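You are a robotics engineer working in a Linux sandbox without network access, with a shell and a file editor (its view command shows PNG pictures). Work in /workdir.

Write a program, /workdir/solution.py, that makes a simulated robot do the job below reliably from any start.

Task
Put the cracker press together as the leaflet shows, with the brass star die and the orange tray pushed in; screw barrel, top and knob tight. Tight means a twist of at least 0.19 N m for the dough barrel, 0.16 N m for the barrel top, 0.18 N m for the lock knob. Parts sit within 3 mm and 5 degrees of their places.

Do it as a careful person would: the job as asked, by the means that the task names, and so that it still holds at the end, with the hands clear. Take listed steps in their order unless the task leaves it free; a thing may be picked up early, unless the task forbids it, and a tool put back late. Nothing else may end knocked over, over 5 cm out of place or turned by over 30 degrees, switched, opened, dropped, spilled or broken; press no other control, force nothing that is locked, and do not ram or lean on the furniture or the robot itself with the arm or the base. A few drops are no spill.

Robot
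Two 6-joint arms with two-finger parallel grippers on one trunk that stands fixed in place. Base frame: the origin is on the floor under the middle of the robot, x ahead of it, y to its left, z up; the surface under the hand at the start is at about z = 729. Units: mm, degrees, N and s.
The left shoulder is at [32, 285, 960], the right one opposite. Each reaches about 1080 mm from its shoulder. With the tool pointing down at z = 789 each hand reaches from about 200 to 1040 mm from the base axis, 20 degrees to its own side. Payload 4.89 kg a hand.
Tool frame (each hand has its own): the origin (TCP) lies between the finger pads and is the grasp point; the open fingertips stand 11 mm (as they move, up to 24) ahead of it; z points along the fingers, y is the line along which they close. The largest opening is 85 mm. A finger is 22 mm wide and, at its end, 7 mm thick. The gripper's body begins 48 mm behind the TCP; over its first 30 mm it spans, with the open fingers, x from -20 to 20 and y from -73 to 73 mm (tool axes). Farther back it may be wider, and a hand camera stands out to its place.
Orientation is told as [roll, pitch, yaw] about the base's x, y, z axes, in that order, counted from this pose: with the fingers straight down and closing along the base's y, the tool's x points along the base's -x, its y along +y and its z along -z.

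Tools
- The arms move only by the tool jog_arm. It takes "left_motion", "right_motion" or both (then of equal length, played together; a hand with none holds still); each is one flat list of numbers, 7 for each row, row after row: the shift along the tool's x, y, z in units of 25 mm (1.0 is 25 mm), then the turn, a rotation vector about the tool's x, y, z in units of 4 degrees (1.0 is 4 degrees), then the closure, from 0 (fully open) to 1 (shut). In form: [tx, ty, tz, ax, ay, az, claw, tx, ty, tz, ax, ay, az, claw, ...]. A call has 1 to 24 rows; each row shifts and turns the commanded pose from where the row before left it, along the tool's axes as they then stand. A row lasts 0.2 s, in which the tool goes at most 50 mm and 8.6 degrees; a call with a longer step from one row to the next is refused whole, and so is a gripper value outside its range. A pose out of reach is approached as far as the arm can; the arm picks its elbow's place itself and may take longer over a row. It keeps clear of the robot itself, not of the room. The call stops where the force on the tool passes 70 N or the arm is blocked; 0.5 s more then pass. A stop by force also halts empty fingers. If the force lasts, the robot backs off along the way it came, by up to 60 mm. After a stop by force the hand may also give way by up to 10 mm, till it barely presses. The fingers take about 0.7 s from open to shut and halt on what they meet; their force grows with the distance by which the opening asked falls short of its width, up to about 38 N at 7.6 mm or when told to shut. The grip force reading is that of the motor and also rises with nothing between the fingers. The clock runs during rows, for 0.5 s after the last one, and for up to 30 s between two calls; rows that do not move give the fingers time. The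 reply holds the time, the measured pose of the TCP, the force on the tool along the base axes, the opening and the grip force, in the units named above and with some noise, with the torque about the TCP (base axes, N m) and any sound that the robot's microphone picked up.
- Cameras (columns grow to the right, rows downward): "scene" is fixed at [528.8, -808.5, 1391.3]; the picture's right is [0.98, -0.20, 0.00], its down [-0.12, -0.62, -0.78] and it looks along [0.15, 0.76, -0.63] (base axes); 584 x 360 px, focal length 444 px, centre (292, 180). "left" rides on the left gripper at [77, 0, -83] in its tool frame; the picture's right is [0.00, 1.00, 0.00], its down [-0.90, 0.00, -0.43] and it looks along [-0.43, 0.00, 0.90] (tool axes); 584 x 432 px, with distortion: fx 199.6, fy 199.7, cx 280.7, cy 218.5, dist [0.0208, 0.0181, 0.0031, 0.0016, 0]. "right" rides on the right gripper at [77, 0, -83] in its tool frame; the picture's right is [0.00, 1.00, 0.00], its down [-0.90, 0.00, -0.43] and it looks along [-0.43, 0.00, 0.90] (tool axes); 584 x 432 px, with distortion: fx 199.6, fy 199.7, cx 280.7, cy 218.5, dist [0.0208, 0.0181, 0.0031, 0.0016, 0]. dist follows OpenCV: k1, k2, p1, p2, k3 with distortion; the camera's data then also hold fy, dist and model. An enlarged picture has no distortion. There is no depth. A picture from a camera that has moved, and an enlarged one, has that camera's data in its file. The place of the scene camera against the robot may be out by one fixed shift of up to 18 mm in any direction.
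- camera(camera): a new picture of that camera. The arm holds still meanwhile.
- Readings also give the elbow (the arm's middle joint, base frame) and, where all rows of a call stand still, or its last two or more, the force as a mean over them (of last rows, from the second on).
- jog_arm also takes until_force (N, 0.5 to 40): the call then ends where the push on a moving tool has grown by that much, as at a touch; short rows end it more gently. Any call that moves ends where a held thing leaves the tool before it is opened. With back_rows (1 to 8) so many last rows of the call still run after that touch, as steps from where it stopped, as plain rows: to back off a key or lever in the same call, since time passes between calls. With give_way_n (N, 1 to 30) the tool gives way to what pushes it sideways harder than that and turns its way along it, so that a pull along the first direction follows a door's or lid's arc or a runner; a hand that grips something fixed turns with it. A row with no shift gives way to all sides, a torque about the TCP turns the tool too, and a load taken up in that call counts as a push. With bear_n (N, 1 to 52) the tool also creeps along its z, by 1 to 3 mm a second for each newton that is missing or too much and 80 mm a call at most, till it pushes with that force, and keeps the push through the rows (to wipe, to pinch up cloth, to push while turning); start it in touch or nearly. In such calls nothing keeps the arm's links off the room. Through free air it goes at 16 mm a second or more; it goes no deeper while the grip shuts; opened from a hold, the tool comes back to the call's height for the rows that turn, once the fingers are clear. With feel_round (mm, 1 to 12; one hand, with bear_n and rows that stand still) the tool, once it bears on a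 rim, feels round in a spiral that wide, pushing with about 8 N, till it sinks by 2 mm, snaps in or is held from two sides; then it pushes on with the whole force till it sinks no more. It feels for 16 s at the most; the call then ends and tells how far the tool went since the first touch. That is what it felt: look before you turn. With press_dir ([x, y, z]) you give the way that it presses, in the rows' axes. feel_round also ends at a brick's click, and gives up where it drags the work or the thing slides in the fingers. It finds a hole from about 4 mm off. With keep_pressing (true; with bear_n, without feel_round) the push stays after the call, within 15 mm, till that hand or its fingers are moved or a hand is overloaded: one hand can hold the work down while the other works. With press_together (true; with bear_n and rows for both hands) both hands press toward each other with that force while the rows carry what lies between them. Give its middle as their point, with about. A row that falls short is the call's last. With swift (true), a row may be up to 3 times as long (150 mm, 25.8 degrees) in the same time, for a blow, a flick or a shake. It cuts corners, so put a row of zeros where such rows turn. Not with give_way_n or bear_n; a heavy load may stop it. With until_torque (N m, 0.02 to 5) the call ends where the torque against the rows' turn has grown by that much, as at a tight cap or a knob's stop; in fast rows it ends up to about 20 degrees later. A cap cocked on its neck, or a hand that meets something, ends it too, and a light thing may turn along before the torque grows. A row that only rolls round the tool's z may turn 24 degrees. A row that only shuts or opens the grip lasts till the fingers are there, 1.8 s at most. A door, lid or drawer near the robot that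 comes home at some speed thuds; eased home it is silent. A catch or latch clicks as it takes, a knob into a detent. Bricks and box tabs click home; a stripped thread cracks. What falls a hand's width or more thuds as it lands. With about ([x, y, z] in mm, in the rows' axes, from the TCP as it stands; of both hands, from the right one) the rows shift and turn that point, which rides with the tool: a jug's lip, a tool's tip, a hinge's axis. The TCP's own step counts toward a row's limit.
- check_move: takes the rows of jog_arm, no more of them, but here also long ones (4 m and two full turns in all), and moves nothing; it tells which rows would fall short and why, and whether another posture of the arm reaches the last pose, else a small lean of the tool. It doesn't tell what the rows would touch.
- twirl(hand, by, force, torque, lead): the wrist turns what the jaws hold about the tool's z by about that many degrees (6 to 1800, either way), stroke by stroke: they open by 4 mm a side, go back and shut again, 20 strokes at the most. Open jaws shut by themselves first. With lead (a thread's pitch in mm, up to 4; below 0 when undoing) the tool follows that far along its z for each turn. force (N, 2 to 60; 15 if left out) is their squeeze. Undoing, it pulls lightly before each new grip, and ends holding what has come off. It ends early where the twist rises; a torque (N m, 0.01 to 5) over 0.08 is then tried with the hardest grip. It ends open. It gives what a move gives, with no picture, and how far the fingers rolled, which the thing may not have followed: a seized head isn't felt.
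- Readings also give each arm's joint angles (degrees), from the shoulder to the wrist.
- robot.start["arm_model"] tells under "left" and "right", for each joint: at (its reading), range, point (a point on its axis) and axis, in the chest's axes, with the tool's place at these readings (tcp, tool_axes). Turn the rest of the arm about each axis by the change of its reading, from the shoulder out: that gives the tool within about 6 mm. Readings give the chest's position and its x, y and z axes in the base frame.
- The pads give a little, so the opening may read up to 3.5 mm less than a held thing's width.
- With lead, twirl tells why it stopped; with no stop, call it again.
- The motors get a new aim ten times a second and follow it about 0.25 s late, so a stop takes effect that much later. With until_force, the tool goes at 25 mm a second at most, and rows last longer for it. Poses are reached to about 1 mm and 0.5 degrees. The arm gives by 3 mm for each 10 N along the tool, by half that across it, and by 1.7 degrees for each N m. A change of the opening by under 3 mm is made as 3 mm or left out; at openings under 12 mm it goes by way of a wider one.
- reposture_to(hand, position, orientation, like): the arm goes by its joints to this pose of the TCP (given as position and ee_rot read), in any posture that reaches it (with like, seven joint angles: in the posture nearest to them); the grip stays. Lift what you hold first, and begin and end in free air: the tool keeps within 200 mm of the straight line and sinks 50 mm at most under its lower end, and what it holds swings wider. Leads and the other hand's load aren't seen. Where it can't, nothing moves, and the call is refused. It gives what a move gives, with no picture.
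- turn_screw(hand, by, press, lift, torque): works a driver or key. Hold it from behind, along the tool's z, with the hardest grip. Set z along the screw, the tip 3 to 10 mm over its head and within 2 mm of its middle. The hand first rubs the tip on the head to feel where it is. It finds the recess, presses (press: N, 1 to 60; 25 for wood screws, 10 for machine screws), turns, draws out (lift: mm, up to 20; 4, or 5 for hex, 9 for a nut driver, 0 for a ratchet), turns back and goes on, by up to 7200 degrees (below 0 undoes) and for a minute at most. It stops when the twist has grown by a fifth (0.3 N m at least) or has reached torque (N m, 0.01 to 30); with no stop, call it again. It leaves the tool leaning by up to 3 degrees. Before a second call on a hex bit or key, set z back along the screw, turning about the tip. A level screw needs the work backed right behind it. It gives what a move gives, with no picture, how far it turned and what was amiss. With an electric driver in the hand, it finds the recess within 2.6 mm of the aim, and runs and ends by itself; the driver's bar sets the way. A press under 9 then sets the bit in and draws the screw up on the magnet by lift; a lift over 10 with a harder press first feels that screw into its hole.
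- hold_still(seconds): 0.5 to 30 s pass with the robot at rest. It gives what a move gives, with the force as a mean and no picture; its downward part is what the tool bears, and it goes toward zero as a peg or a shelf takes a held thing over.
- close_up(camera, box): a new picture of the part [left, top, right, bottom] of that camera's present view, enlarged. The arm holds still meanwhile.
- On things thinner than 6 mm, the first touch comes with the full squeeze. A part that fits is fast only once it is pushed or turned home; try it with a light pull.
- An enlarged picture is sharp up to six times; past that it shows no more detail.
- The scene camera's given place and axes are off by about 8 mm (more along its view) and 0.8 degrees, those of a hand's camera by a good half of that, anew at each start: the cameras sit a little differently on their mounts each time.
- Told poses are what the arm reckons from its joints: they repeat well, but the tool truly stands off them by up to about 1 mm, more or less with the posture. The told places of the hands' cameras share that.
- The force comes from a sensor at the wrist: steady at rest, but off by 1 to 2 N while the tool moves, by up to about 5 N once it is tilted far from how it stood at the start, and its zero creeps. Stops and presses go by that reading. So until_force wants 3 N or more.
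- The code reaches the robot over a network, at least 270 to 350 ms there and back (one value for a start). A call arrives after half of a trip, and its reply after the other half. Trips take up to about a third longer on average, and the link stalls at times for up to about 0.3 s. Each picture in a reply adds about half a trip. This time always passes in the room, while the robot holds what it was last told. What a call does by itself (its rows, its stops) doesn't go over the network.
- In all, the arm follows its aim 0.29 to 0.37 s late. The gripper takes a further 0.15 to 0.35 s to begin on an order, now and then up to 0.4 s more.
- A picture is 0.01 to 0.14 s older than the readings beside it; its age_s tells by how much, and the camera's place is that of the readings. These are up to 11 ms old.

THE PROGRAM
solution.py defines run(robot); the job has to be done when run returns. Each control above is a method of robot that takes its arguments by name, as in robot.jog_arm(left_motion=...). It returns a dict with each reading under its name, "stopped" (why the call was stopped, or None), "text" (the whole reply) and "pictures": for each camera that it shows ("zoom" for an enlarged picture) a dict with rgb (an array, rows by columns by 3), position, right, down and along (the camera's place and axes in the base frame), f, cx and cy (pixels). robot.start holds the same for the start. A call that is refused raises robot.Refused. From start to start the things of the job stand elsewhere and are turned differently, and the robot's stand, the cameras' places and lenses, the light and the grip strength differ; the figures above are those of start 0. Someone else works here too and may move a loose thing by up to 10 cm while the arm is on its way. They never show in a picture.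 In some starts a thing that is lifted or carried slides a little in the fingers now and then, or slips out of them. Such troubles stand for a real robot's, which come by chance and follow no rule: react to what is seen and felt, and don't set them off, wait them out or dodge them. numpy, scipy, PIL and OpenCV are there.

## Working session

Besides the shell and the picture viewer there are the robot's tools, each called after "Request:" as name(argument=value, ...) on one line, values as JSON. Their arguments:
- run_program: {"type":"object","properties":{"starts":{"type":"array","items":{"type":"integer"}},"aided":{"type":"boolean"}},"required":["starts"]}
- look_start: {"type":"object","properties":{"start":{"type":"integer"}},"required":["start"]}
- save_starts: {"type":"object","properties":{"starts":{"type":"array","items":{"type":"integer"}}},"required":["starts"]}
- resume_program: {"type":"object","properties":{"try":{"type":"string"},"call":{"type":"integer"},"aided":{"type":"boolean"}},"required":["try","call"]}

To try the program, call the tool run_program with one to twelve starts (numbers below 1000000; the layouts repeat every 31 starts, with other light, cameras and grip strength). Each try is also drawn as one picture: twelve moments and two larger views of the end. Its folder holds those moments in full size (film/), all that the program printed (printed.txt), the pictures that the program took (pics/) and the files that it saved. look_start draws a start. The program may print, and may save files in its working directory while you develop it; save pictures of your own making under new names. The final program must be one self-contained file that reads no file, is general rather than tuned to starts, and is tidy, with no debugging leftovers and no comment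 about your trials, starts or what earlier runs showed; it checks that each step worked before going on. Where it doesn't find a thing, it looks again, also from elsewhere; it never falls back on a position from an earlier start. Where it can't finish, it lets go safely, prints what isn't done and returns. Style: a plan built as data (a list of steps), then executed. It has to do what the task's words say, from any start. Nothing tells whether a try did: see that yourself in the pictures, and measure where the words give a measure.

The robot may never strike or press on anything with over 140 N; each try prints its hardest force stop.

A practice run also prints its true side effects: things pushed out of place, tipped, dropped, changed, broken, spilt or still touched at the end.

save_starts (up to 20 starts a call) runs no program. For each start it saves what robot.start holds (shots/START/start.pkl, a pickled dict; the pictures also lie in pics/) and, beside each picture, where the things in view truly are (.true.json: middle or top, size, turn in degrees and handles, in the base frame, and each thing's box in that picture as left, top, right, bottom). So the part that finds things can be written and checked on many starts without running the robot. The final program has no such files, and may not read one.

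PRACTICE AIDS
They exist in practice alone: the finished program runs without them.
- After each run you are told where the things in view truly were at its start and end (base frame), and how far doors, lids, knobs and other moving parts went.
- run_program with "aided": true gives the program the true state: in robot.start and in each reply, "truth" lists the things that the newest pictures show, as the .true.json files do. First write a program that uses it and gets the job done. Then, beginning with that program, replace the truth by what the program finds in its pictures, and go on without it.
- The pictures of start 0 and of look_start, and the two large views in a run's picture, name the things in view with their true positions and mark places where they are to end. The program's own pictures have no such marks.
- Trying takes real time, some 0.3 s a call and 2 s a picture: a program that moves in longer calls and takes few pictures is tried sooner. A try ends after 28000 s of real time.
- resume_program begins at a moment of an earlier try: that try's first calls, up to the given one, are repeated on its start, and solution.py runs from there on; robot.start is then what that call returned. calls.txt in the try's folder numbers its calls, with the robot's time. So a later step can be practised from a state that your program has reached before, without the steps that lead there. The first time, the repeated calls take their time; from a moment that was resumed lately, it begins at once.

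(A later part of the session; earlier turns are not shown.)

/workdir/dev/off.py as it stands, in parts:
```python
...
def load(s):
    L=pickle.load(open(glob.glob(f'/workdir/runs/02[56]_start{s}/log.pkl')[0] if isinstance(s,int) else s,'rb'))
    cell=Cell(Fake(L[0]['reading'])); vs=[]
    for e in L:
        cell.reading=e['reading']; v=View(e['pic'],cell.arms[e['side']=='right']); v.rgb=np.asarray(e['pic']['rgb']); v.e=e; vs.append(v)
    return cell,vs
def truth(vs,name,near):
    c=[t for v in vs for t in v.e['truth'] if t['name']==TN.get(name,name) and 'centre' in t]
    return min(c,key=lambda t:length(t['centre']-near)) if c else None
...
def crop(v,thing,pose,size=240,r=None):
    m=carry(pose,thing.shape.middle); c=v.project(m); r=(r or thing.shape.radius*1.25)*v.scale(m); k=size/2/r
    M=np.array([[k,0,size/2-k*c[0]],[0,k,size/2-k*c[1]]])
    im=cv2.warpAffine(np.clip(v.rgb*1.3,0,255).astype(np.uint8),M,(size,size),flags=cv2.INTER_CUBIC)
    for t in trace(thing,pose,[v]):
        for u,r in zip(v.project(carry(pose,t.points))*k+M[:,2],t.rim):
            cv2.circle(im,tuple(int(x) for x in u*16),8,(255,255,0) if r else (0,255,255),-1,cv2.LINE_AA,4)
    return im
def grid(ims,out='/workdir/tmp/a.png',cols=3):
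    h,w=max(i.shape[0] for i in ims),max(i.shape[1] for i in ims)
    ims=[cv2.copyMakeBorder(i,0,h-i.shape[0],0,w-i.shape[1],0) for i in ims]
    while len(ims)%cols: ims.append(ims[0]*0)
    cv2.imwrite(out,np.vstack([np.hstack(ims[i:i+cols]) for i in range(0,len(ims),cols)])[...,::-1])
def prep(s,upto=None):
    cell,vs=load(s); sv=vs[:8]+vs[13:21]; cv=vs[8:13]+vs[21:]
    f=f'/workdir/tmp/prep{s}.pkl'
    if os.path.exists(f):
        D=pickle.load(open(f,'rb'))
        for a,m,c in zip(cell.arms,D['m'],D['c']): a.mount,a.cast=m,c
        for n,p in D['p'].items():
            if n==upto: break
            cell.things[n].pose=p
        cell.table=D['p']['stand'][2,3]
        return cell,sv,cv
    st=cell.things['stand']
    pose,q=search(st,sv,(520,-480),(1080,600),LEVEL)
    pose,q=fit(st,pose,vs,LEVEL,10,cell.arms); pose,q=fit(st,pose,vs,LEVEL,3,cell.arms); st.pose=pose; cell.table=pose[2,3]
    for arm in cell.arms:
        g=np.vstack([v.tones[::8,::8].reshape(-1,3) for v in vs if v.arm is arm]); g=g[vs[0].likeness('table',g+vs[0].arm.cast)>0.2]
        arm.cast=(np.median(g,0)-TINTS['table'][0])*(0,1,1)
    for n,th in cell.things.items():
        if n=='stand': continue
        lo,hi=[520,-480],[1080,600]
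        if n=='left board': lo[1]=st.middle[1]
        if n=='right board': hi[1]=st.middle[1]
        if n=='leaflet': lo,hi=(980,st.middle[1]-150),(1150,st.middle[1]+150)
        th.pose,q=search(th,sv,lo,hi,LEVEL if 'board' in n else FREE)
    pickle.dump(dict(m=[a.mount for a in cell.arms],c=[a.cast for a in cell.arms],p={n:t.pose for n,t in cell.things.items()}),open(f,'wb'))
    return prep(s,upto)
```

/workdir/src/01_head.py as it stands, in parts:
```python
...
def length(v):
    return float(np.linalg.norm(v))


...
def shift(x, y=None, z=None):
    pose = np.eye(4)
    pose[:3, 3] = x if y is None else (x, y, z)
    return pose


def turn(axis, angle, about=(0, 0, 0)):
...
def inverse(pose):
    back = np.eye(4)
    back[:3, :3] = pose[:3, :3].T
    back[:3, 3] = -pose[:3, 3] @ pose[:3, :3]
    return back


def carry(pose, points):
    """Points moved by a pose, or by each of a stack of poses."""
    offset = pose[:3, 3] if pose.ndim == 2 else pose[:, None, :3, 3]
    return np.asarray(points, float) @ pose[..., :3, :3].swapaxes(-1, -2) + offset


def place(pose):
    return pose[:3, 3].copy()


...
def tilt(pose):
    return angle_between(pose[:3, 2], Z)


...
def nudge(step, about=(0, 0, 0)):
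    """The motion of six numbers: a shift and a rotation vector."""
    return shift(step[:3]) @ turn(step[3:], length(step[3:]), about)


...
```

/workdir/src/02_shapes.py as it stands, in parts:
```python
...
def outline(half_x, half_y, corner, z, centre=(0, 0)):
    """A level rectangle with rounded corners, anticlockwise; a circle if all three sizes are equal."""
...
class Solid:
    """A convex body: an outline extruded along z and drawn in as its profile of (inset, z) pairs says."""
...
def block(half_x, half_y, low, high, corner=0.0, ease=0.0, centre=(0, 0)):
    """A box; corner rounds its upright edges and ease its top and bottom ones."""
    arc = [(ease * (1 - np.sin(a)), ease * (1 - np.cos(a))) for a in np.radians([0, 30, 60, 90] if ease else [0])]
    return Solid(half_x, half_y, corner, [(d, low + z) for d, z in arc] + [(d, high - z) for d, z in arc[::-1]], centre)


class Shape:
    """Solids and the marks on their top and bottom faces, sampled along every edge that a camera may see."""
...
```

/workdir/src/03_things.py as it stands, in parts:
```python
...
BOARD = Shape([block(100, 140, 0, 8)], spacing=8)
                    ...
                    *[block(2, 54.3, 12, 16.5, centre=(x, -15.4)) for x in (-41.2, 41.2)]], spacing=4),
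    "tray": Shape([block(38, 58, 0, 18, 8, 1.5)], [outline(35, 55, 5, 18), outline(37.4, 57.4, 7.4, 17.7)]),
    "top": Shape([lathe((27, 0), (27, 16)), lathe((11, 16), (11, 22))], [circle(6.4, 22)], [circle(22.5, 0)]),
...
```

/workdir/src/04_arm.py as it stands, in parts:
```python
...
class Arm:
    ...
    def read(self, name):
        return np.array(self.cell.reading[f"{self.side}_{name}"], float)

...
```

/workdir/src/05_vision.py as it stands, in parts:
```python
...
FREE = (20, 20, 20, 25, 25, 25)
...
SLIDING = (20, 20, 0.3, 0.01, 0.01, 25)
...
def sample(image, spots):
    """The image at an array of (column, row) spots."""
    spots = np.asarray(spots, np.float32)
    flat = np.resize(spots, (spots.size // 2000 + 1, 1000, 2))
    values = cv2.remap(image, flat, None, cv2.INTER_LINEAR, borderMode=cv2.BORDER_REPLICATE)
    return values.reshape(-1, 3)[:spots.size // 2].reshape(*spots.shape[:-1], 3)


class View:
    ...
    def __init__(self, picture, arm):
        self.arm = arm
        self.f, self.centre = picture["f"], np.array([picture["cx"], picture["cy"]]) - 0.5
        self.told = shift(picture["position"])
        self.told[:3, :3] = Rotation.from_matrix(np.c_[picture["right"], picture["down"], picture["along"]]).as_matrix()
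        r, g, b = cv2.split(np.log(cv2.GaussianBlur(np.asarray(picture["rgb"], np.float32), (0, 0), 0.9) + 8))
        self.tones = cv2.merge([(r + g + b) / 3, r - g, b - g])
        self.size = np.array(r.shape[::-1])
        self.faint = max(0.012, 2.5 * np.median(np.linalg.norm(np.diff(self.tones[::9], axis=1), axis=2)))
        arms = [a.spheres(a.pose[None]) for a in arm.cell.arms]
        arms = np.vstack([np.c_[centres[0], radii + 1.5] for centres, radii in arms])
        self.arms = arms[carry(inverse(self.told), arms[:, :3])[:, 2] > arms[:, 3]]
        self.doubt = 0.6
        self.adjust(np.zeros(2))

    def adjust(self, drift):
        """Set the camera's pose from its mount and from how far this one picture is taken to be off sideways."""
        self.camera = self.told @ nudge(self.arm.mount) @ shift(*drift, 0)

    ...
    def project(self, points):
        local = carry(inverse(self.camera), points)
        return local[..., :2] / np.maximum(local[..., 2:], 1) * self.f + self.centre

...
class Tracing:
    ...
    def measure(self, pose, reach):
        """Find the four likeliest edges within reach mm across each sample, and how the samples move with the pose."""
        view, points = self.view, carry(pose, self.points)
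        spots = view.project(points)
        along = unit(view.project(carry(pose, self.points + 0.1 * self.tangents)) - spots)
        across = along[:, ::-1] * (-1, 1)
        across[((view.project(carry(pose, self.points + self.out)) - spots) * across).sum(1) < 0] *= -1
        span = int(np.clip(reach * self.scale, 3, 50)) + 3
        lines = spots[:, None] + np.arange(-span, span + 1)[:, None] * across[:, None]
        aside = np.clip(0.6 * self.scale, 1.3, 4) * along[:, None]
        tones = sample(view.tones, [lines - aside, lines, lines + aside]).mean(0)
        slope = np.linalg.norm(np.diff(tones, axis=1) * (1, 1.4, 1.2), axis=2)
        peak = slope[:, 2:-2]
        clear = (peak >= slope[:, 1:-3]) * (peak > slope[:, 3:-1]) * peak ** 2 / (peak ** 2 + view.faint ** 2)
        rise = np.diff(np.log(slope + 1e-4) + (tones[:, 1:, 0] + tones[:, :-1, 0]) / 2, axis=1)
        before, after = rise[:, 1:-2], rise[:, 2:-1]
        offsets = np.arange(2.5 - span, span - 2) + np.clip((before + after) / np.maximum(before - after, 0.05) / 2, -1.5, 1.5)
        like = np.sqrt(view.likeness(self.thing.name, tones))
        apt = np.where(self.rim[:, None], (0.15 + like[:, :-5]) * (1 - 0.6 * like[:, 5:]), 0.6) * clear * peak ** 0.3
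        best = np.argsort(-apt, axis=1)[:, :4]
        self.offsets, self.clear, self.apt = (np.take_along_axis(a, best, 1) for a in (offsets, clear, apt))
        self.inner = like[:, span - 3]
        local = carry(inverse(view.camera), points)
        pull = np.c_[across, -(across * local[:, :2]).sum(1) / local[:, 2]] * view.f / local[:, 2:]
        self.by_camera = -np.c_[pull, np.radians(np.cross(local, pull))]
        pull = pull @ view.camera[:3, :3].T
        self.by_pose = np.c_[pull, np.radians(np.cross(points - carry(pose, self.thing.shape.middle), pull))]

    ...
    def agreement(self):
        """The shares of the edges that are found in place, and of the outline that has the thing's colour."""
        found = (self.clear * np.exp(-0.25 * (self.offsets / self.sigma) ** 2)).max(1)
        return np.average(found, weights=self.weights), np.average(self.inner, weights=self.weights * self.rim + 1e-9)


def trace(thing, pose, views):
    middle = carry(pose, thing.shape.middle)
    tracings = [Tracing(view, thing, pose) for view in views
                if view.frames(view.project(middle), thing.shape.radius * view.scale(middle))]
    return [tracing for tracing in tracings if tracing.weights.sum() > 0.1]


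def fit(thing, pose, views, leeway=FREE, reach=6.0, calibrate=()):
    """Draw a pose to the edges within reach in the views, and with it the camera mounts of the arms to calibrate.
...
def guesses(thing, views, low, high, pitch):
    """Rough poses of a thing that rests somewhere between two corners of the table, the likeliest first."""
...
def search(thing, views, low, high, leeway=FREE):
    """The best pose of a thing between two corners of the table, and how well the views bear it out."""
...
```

View /workdir/tmp/a.png

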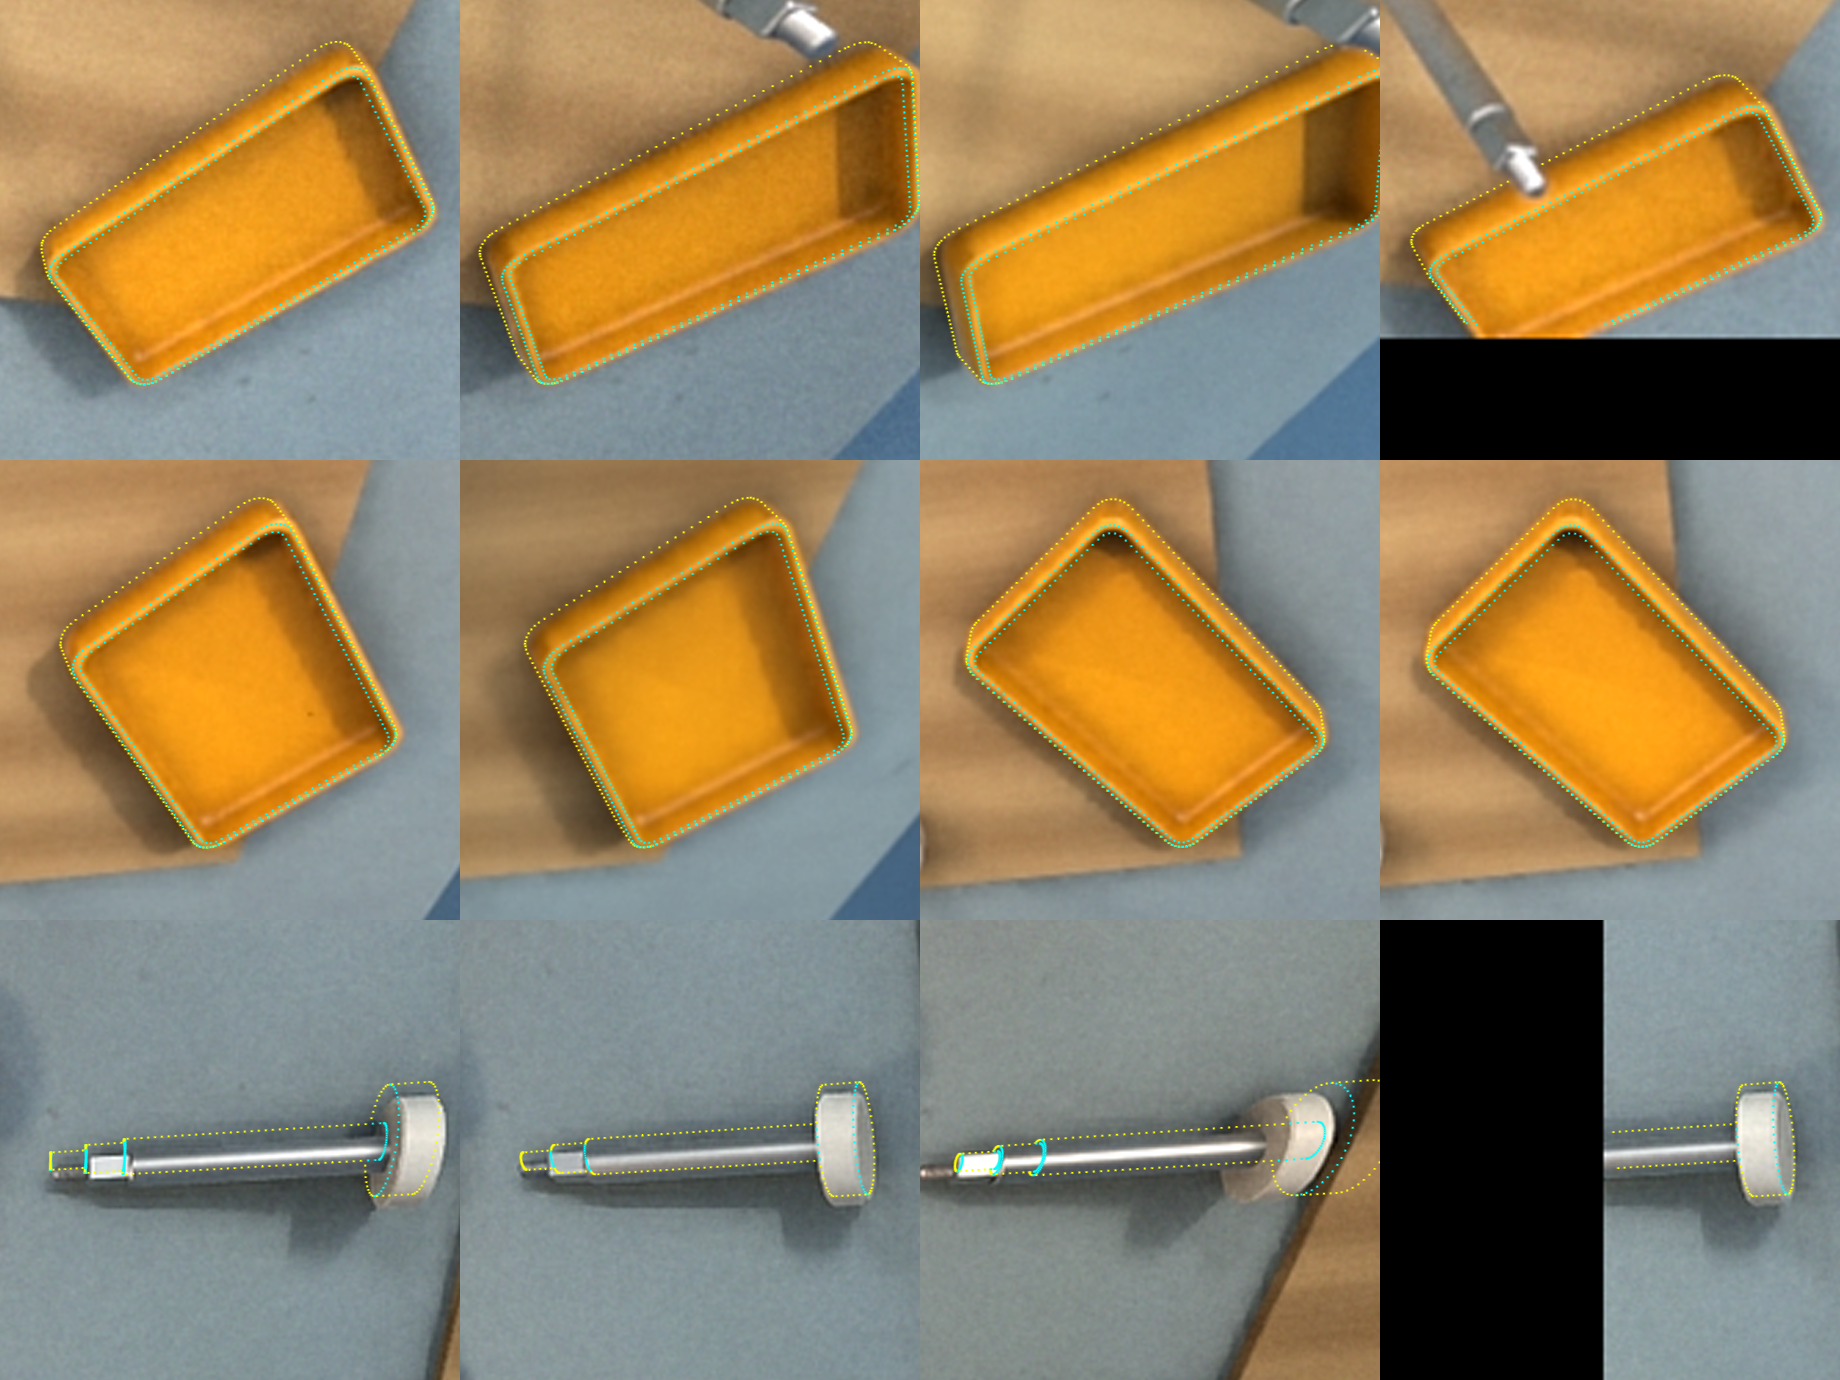

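```bash
cd /workdir && cat > dev/v5.py <<'EOF'
exec(open('/workdir/dev/off.py').read())
for s in range(93,109):
    L=pickle.load(open(glob.glob(f'/workdir/runs/02[56]_start{s}/log.pkl')[0],'rb')); D={}
    for e in L:
        for t in e['truth']:
            if 'centre' in t and 'board' not in t['name']: D.setdefault(t['name'],[]).append(t['centre'])
    print(s,{n:np.ptp(v,axis=0) for n,v in D.items() if np.ptp(v,axis=0).max()>1})
cell,sv,cv=prep(101); th=cell.things['plunger']; print(th.middle,truth(sv,'plunger',th.middle))
cell.things['ribbon die'].pose=None
for p in itertools.islice(guesses(th,sv,np.array([520.,-480]),np.array([1080.,600]),6.8),8):
    f,q=fit(th,p,sv,FREE,11); print(carry(p,th.shape.middle),p[:3,2],carry(f,th.shape.middle),f[:3,2],q,[ (round(t.weights.sum(),2),np.array(t.agreement()),place(inverse(t.view.told@nudge(t.view.arm.mount))@t.view.camera)[:2]) for t in trace(th,f,sv) if t.measure(f,1) is None][:5])
EOF
python dev/v5.py
```

```text
93 {}
94 {}
95 {}
96 {}
97 {}
98 {}
99 {}
100 {}
101 {}
102 {}
103 {}
104 {}
105 {}
106 {}
107 {}
108 {}
[646.32 221.83 739.37] {'name': 'plunger', 'centre': [646.0, 222.0, 740.0], 'size': [36.0, 36.0, 131.0], 'yaw': 1.0, 'tilt': 97, 'foot_top_z': [708.0, 773.0]}
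[651.39 223.73 744.63] [ 0.15 -0.98 -0.12] [648.62 221.87 740.65] [ 0.13 -0.99 -0.1 ] 0.5894256894203397 [(np.float64(1.0), array([0.63, 0.75]), array([ 0.19, -0.08])), (np.float64(0.61), array([0.66, 0.78]), array([ 0.16, -0.18])), (np.float64(0.35), array([0.53, 0.67]), array([-0.16,  0.07])), (np.float64(1.0), array([0.63, 0.73]), array([-0.16,  0.18])), (np.float64(0.41), array([0.38, 0.53]), array([-0.05,  0.02]))]
[642.4  217.55 766.46] [ 0.   -0.97  0.24] [645.8  218.68 751.83] [ 0.08 -0.99  0.08] 0.5370895648856743 [(np.float64(1.0), array([0.51, 0.71]), array([ 0.02, -0.37])), (np.float64(0.55), array([0.57, 0.77]), array([ 0.02, -0.14])), (np.float64(0.35), array([0.57, 0.67]), array([0.03, 0.15])), (np.float64(1.0), array([0.6, 0.7]), array([-0.05,  0.23])), (np.float64(0.35), array([0.39, 0.47]), array([-0.03,  0.13]))]
[1095.36 -474.6   744.63] [ 0.3  -0.95 -0.12] [1096.21 -477.79  742.27] [ 0.37 -0.93 -0.05] 0.501030646161548 [(np.float64(0.26), array([0.5 , 0.94]), array([-0.02,  0.  ])), (np.float64(1.0), array([0.51, 0.92]), array([0.02, 0.07])), (np.float64(1.0), array([0.51, 0.93]), array([-0.02, -0.08])), (np.float64(1.0), array([0.5 , 0.94]), array([0.03, 0.  ]))]
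[1055.24 -359.3   766.46] [-0.38  0.89  0.24] [1049.89 -352.89  772.46] [-0.26  0.91  0.33] 0.5217053804597681 [(np.float64(0.79), array([0.53, 0.95]), array([-0.  , -0.11])), (np.float64(1.0), array([0.54, 0.94]), array([0.  , 0.03])), (np.float64(1.0), array([0.51, 0.93]), array([-0.04,  0.18])), (np.float64(0.53), array([0.53, 0.93]), array([-0.02,  0.03])), (np.float64(1.0), array([0.51, 0.94]), array([ 0.05, -0.13]))]
[1081.16 -353.55  744.63] [ 0.06  0.99 -0.12] [1079.98 -350.88  743.81] [ 0.17  0.98 -0.08] 0.475302001598257 [(np.float64(0.89), array([0.51, 0.91]), array([-0.01, -0.03])), (np.float64(1.0), array([0.5, 0.9]), array([-0.03,  0.07])), (np.float64(1.0), array([0.47, 0.87]), array([-0.07,  0.02])), (np.float64(0.54), array([0.54, 0.84]), array([ 0.  , -0.06])), (np.float64(1.0), array([0.46, 0.89]), array([ 0.1 , -0.01]))]
[1095.36 -535.8   744.63] [ 0.3  -0.95 -0.12] [1099.18 -539.94  745.61] [ 0.36 -0.93 -0.05] 0.5208804156512886 [(np.float64(1.0), array([0.52, 0.92]), array([0.03, 0.03])), (np.float64(1.0), array([0.53, 0.94]), array([-0.01, -0.02])), (np.float64(1.0), array([0.5 , 0.95]), array([-0.02, -0.01]))]
[1055.24 -311.7   766.46] [-0.38  0.89  0.24] [1067.55 -319.5   754.65] [-0.35  0.9   0.28] 0.44657652773162837 [(np.float64(1.0), array([0.48, 0.95]), array([-0.05, -0.2 ])), (np.float64(1.0), array([0.54, 0.92]), array([0.03, 0.17])), (np.float64(1.0), array([0.42, 0.8 ]), array([0.03, 0.08])), (np.float64(0.94), array([0.41, 0.78]), array([-0.01, -0.04])), (np.float64(1.0), array([0.48, 0.87]), array([ 0.02, -0.01]))]
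[1038.99  108.13  744.63] [ 0.15 -0.98 -0.12] [1041.05  106.18  739.4 ] [ 0.21 -0.98  0.01] 0.53062477049679 [(np.float64(0.59), array([0.57, 0.8 ]), array([-0.04,  0.03])), (np.float64(0.26), array([0.28, 0.53]), array([0.01, 0.07])), (np.float64(0.62), array([0.49, 0.83]), array([ 0.04, -0.05])), (np.float64(0.62), array([0.49, 0.84]), array([-0.03, -0.05])), (np.float64(0.6), array([0.54, 0.83]), array([-0.02,  0.01]))]
```

```bash
cd /workdir && python - <<'EOF'
s=open('/workdir/src/05_vision.py').read()
s=s.replace('''        aside = np.clip(0.6 * self.scale, 1.3, 4) * along[:, None]
        tones = sample(view.tones, [lines - aside, lines, lines + aside]).mean(0)
        slope = np.linalg.norm(np.diff(tones, axis=1) * (1, 1.4, 1.2), axis=2)
        peak = slope[:, 2:-2]
        clear = (peak >= slope[:, 1:-3]) * (peak > slope[:, 3:-1]) * peak ** 2 / (peak ** 2 + view.faint ** 2)
''','''        aside = np.clip(0.6 * self.scale, 1.3, 4)
        strips = sample(view.tones, [lines + k * aside * along[:, None] for k in (-1, 0, 1)])
        tones = strips.mean(0)
        slope = np.linalg.norm(np.diff(tones, axis=1), axis=2)
        skew = (strips[2] - strips[0]) / (2 * aside)
        peak, skew = slope[:, 2:-2], ((skew[:, 2:-3] + skew[:, 3:-2]) ** 2).sum(2)
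        clear = (peak >= slope[:, 1:-3]) * (peak > slope[:, 3:-1]) * peak ** 2 / (peak ** 2 + skew + view.faint ** 2)
''')
s=s.replace("        self.inner = like[:, span - 3]\n","        self.inner, self.across = like[:, span - 3], across\n")
s=s.replace('''        return np.average(found, weights=self.weights), np.average(self.inner, weights=self.weights * self.rim + 1e-9)
''','''        weights = self.weights / ((self.across @ self.across.T) ** 4 @ self.weights + 0.05)
        return np.average(found, weights=weights), np.average(self.inner, weights=weights * self.rim + 1e-9)
''')
s=s.replace("self.faint = max(0.012, 2.5 *","self.faint = max(0.008, 2 *")
open('/workdir/src/05_vision.py','w').write(s)
s=open('/workdir/dev/off.py').read()
s=s.replace("        cell.table=D['p']['stand'][2,3]\n","        cell.table=D['p']['stand'][2,3]\n        for v in vs: v.adjust(np.zeros(2))\n")
open('/workdir/dev/off.py','w').write(s)
EOF
cat > dev/v6.py <<'EOF'
exec(open('/workdir/dev/off.py').read())
from scipy.optimize import minimize
S=[prep(s) for s in (93,94,100,101,105)]
def tray(p):
    d,e,c,w,o=p
    arc=[(d+e*(1-np.sin(a)),e*(1-np.cos(a))) for a in np.radians([0,30,60,85])]
    return Shape([Solid(38+o,58+o,c,arc+[(0,16.8),(.4,17.7),(1.2,18)],(0,0))],[outline(38+o-w,58+o-w,c-w,18)])
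def cost(p,show=False):
    sh=tray(p); Q=[]
    for cell,sv,cv in S:
        th=cell.things['tray']; th.shape=sh; T=truth(sv,'tray',np.zeros(3))
        P=shift(T['centre'])@turn(Z,T['yaw']); P[2,3]=cell.table+8
        v=sorted(sv,key=lambda v:np.abs(v.project(th.middle)/v.size-.5).max())[:6]
        P,q=fit(th,P,v,SLIDING,2); Q.append(q)
        if show: F,q2=fit(th,P,sv,FREE,6); print('  ',round(q,2),round(q2,2),round(tilt(F),1),place(F)-place(P))
    return -np.mean(Q)
for p in ([0,1.5,8,3,0],[0,4,8,3,0],[0,6,8,3,0],[1,4,8,3,0],[2,2,8,3,0],[2,4,8,3,0],[3,2,8,3,0],[1,4,8,2.5,0],[1,4,8,2,0],[1,4,8,3.5,0],[1,4,7,3,0],[1,4,8,3,-.4],[1,4,8,3,.4]): print(p,cost(p))
cost([1,4,8,3,0],1)
EOF
python dev/v6.py
```

```text
[0, 1.5, 8, 3, 0] -0.6030063272032112
[0, 4, 8, 3, 0] -0.6625637545751314
[0, 6, 8, 3, 0] -0.7289647680296096
[1, 4, 8, 3, 0] -0.7488187310685781
[2, 2, 8, 3, 0] -0.7522136726239925
[2, 4, 8, 3, 0] -0.7849878525496518
[3, 2, 8, 3, 0] -0.7771647904641494
[1, 4, 8, 2.5, 0] -0.7520154653217188
[1, 4, 8, 2, 0] -0.7390102323280621
[1, 4, 8, 3.5, 0] -0.7308111287493505
[1, 4, 7, 3, 0] -0.7359722810449889
[1, 4, 8, 3, -0.4] -0.770844831954183
[1, 4, 8, 3, 0.4] -0.6986580890806514
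   0.77 0.78 2.0 [ 0.31  0.26 -0.83]
   0.7 0.76 2.1 [ 0.3   0.77 -1.15]
   0.76 0.76 2.0 [ 0.12  0.44 -0.88]
   0.8 0.81 0.9 [ 0.43  0.7  -1.35]
   0.72 0.76 2.4 [ 0.2   0.17 -0.56]
```

```bash
cd /workdir && sed -i 's/^for p in (\[0,1.5.*/for p in ([2,3,8,2.6,0],[2,4,8,2.6,0],[2,4,8,2.6,-.3],[1.5,4,8,2.6,-.3],[2.5,4,8,2.6,0],[2.5,3,8,2.6,0],[3,3,8,2.6,0],[2,5,8,2.6,0],[1,6,8,2.6,0],[2,4,9,2.6,0],[2,3.5,8,2.5,-.3]): print(p,cost(p))/; s/^cost(\[1,4,8,3,0\],1)/cost([2,4,8,2.6,-.2],1)/' dev/v6.py && python dev/v6.py
```

```text
[2, 3, 8, 2.6, 0] -0.7724357030750866
[2, 4, 8, 2.6, 0] -0.7856711093855953
[2, 4, 8, 2.6, -0.3] -0.7968896098759594
[1.5, 4, 8, 2.6, -0.3] -0.7901856364728616
[2.5, 4, 8, 2.6, 0] -0.7888781108786944
[2.5, 3, 8, 2.6, 0] -0.782182455349268
[3, 3, 8, 2.6, 0] -0.7830664724700427
[2, 5, 8, 2.6, 0] -0.793996809811083
[1, 6, 8, 2.6, 0] -0.7844692788907135
[2, 4, 9, 2.6, 0] -0.7898766118379277
[2, 3.5, 8, 2.5, -0.3] -0.791198305732588
   0.83 0.83 0.3 [ 0.49  0.34 -0.78]
   0.77 0.79 1.0 [ 0.34  0.66 -0.95]
   0.79 0.8 1.0 [ 0.27  0.31 -0.92]
   0.82 0.83 0.6 [ 0.22  0.15 -0.41]
   0.77 0.78 1.2 [ 0.19  0.2  -0.5 ]
```

```bash
cd /workdir && python - <<'EOF'
s=open('/workdir/src/03_things.py').read()
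s=s.replace("Shape([block(38, 58, 0, 18, 8, 1.5)], [outline(35, 55, 5, 18), outline(37.4, 57.4, 7.4, 17.7)])","Shape([Solid(37.9, 57.9, 8.5, [(5.5, 0), (3.7, 0.5), (2.4, 1.8), (1.9, 3.5), (0, 16.5), (0.4, 17.6), (1.3, 18)], (0, 0))],\n                  [outline(35.2, 55.2, 5.8, 18)])")
open('/workdir/src/03_things.py','w').write(s)
EOF
cat > dev/v7.py <<'EOF'
exec(open('/workdir/dev/off.py').read())
for s in map(int,sys.argv[1:]):
    cell,sv,cv=prep(s); out=f'{s}:'; P={n:t.pose for n,t in cell.things.items()}
    for t in cell.things.values(): t.pose=None
    for n in ('stand','left board','right board','leaflet'): cell.things[n].pose=P[n]
    C=np.vstack([carry(P[n],BOARD.corners) for n in ('left board','right board')])[:,:2]
    lo,hi=C.min(0)-130,C.max(0)+130; hi[0]=P['leaflet'][0,3]+50
    for n,th in cell.things.items():
        if th.pose is not None: continue
        T=truth(sv,n,np.zeros(3)); pitch=np.clip(th.shape.radius / 10, 3, 8)
        F=[fit(th,p,sv,FREE,1.6*pitch) for p in list(itertools.islice(guesses(th,sv,lo,hi,pitch),10))]
        E=[length(carry(p,th.shape.middle)-T['centre']) for p,q in F]
        k=[i for i,e in enumerate(E) if e<5]; b=max(k,key=lambda i:F[i][1]) if k else None
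        out+=f" {n[:6]} {'%.2f#%d t%.0f'%(F[b][1],b,tilt(F[b][0])-T['tilt']) if k else 'MISS'}/{max([q for (p,q),e in zip(F,E) if e>15],default=0):.2f}"
        if k: th.pose=F[b][0]
    print(out,flush=True)
EOF
python dev/v7.py 93 94 95 96 97 98 99 100 > tmp/a.txt & python dev/v7.py 101 102 103 104 105 106 107 108 > tmp/b.txt; wait; cat tmp/a.txt tmp/b.txt
```

```text
93: tray 0.83#0 t0/0.45 top 0.86#3 t0/0.00 star d 0.79#4 t3/0.00 handle 0.82#0 t-0/0.40 knob 0.87#4 t1/0.00 barrel 0.65#0 t0/0.25 plunge 0.72#0 t0/0.39 ribbon 0.78#2 t1/0.26
94: tray 0.78#0 t1/0.33 top 0.83#1 t0/0.00 star d 0.68#2 t6/0.00 handle 0.83#0 t0/0.32 knob 0.86#6 t1/0.00 barrel 0.61#0 t1/0.25 plunge 0.73#0 t0/0.42 ribbon 0.73#0 t2/0.48
95: tray 0.80#0 t1/0.51 top 0.84#0 t3/0.00 star d 0.77#3 t3/0.00 handle 0.77#1 t1/0.39 knob 0.61#7 t-1/0.00 barrel 0.69#0 t0/0.29 plunge 0.66#0 t-1/0.40 ribbon 0.79#3 t2/0.30
96: tray 0.83#0 t1/0.46 top 0.82#0 t3/0.00 star d 0.82#3 t1/0.31 handle 0.78#0 t1/0.36 knob 0.85#3 t1/0.00 barrel 0.63#0 t-1/0.36 plunge 0.73#0 t0/0.39 ribbon 0.79#9 t4/0.34
97: tray 0.80#0 t1/0.42 top 0.83#0 t1/0.00 star d 0.78#0 t2/0.33 handle 0.83#1 t1/0.33 knob 0.83#2 t1/0.00 barrel 0.73#0 t-1/0.33 plunge 0.72#0 t0/0.41 ribbon 0.76#2 t4/0.38
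98: tray 0.83#4 t1/0.39 top 0.83#1 t0/0.00 star d 0.77#3 t3/0.00 handle 0.79#0 t-0/0.48 knob 0.73#7 t2/0.00 barrel 0.65#0 t0/0.31 plunge 0.73#0 t0/0.37 ribbon 0.78#5 t2/0.45
99: tray 0.80#5 t1/0.42 top 0.82#0 t0/0.00 star d 0.76#7 t1/0.06 handle 0.82#0 t0/0.59 knob 0.87#2 t1/0.00 barrel 0.73#0 t1/0.30 plunge 0.72#0 t0/0.40 ribbon 0.77#0 t1/0.42
100: tray 0.80#1 t1/0.48 top 0.82#4 t1/0.00 star d 0.78#0 t1/0.24 handle 0.79#0 t2/0.41 knob 0.81#0 t1/0.00 barrel 0.66#0 t0/0.39 plunge 0.73#0 t0/0.44 ribbon 0.76#4 t4/0.33
101: tray 0.84#0 t1/0.57 top 0.81#2 t0/0.00 star d 0.68#7 t1/0.25 handle 0.82#0 t0/0.42 knob 0.80#1 t2/0.00 barrel 0.66#0 t-0/0.34 plunge 0.53#0 t-0/0.40 ribbon 0.79#1 t2/0.89
102: tray 0.79#3 t1/0.30 top 0.85#3 t0/0.00 star d 0.82#6 t2/0.00 handle 0.80#1 t1/0.36 knob 0.82#1 t1/0.00 barrel 0.65#0 t0/0.30 plunge 0.74#0 t0/0.39 ribbon 0.78#2 t3/0.30
103: tray 0.81#2 t1/0.48 top 0.85#1 t0/0.00 star d 0.79#2 t3/0.00 handle 0.72#1 t3/0.44 knob 0.88#0 t1/0.00 barrel 0.69#0 t1/0.29 plunge 0.72#0 t0/0.42 ribbon 0.77#5 t3/0.39
104: tray 0.78#0 t1/0.48 top 0.82#9 t0/0.00 star d 0.75#7 t3/0.34 handle 0.73#1 t3/0.34 knob 0.76#0 t-0/0.00 barrel 0.62#0 t-0/0.37 plunge 0.71#0 t-0/0.43 ribbon 0.73#0 t4/0.46
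105: tray 0.77#2 t1/0.36 top 0.82#6 t0/0.18 star d 0.73#0 t3/0.34 handle 0.81#0 t0/0.38 knob 0.81#1 t1/0.00 barrel 0.66#0 t-0/0.40 plunge 0.74#0 t0/0.35 ribbon 0.76#4 t2/0.81
106: tray 0.78#3 t1/0.52 top 0.82#2 t1/0.00 star d 0.73#3 t3/0.28 handle 0.77#0 t1/0.32 knob 0.86#6 t0/0.00 barrel 0.67#0 t0/0.37 plunge 0.72#0 t0/0.41 ribbon 0.75#1 t3/0.88
107: tray 0.80#0 t1/0.44 top 0.81#7 t1/0.00 star d 0.78#8 t1/0.00 handle 0.71#0 t2/0.41 knob 0.82#0 t0/0.00 barrel 0.65#0 t0/0.42 plunge 0.73#0 t0/0.43 ribbon 0.77#0 t4/0.57
108: tray 0.78#0 t1/0.38 top 0.79#0 t1/0.00 star d 0.75#8 t1/0.00 handle 0.72#0 t11/0.34 knob 0.79#6 t1/0.00 barrel 0.65#0 t0/0.26 plunge 0.71#0 t0/0.47 ribbon 0.75#0 t2/0.38
```

```bash
cd /workdir && cat > dev/v8.py <<'EOF'
exec(open('/workdir/dev/off.py').read())
ims=[]
for s,n in ((101,'ribbon die'),(106,'ribbon die'),(95,'knob'),(108,'handle')):
    cell,sv,cv=prep(s); th=cell.things[n]
    p,q=search(th,sv,(450,-480),(1050,650)); print(q,place(p),[(round(t.weights.sum(),2),round(t.scale,2)) for t in trace(th,p,sv)])
    for v in sorted(sv,key=lambda v:np.abs(v.project(place(p))/v.size-.5).max())[:4]: ims.append(crop(v,th,p,300,th.shape.radius*1.8))
grid(ims,cols=4)
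EOF
python dev/v8.py
```

```text
0.8924604280359947 [1040.74  138.4   725.02] [(np.float64(0.2), np.float64(0.71)), (np.float64(0.2), np.float64(0.71)), (np.float64(0.2), np.float64(0.71)), (np.float64(0.24), np.float64(0.69)), (np.float64(0.2), np.float64(0.69))]
0.7461832848473485 [739.19 327.6  736.09] [(np.float64(1.0), np.float64(0.86)), (np.float64(1.0), np.float64(0.86)), (np.float64(0.95), np.float64(1.23)), (np.float64(1.0), np.float64(1.23)), (np.float64(1.0), np.float64(1.22)), (np.float64(1.0), np.float64(0.86)), (np.float64(1.0), np.float64(1.23)), (np.float64(1.0), np.float64(0.86))]
0.5598465971909596 [ 897.38 -237.52  740.71] [(np.float64(1.0), np.float64(0.7)), (np.float64(0.97), np.float64(0.89)), (np.float64(1.0), np.float64(0.88)), (np.float64(1.0), np.float64(0.7)), (np.float64(1.0), np.float64(0.69)), (np.float64(1.0), np.float64(0.69)), (np.float64(1.0), np.float64(0.88)), (np.float64(1.0), np.float64(0.87)), (np.float64(1.0), np.float64(0.88)), (np.float64(1.0), np.float64(0.69))]
0.7265430223387099 [ 647.86 -341.69  733.  ] [(np.float64(0.69), np.float64(0.97)), (np.float64(1.0), np.float64(0.97)), (np.float64(1.0), np.float64(0.97)), (np.float64(0.19), np.float64(1.35)), (np.float64(0.2), np.float64(1.34)), (np.float64(1.0), np.float64(0.98))]
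```

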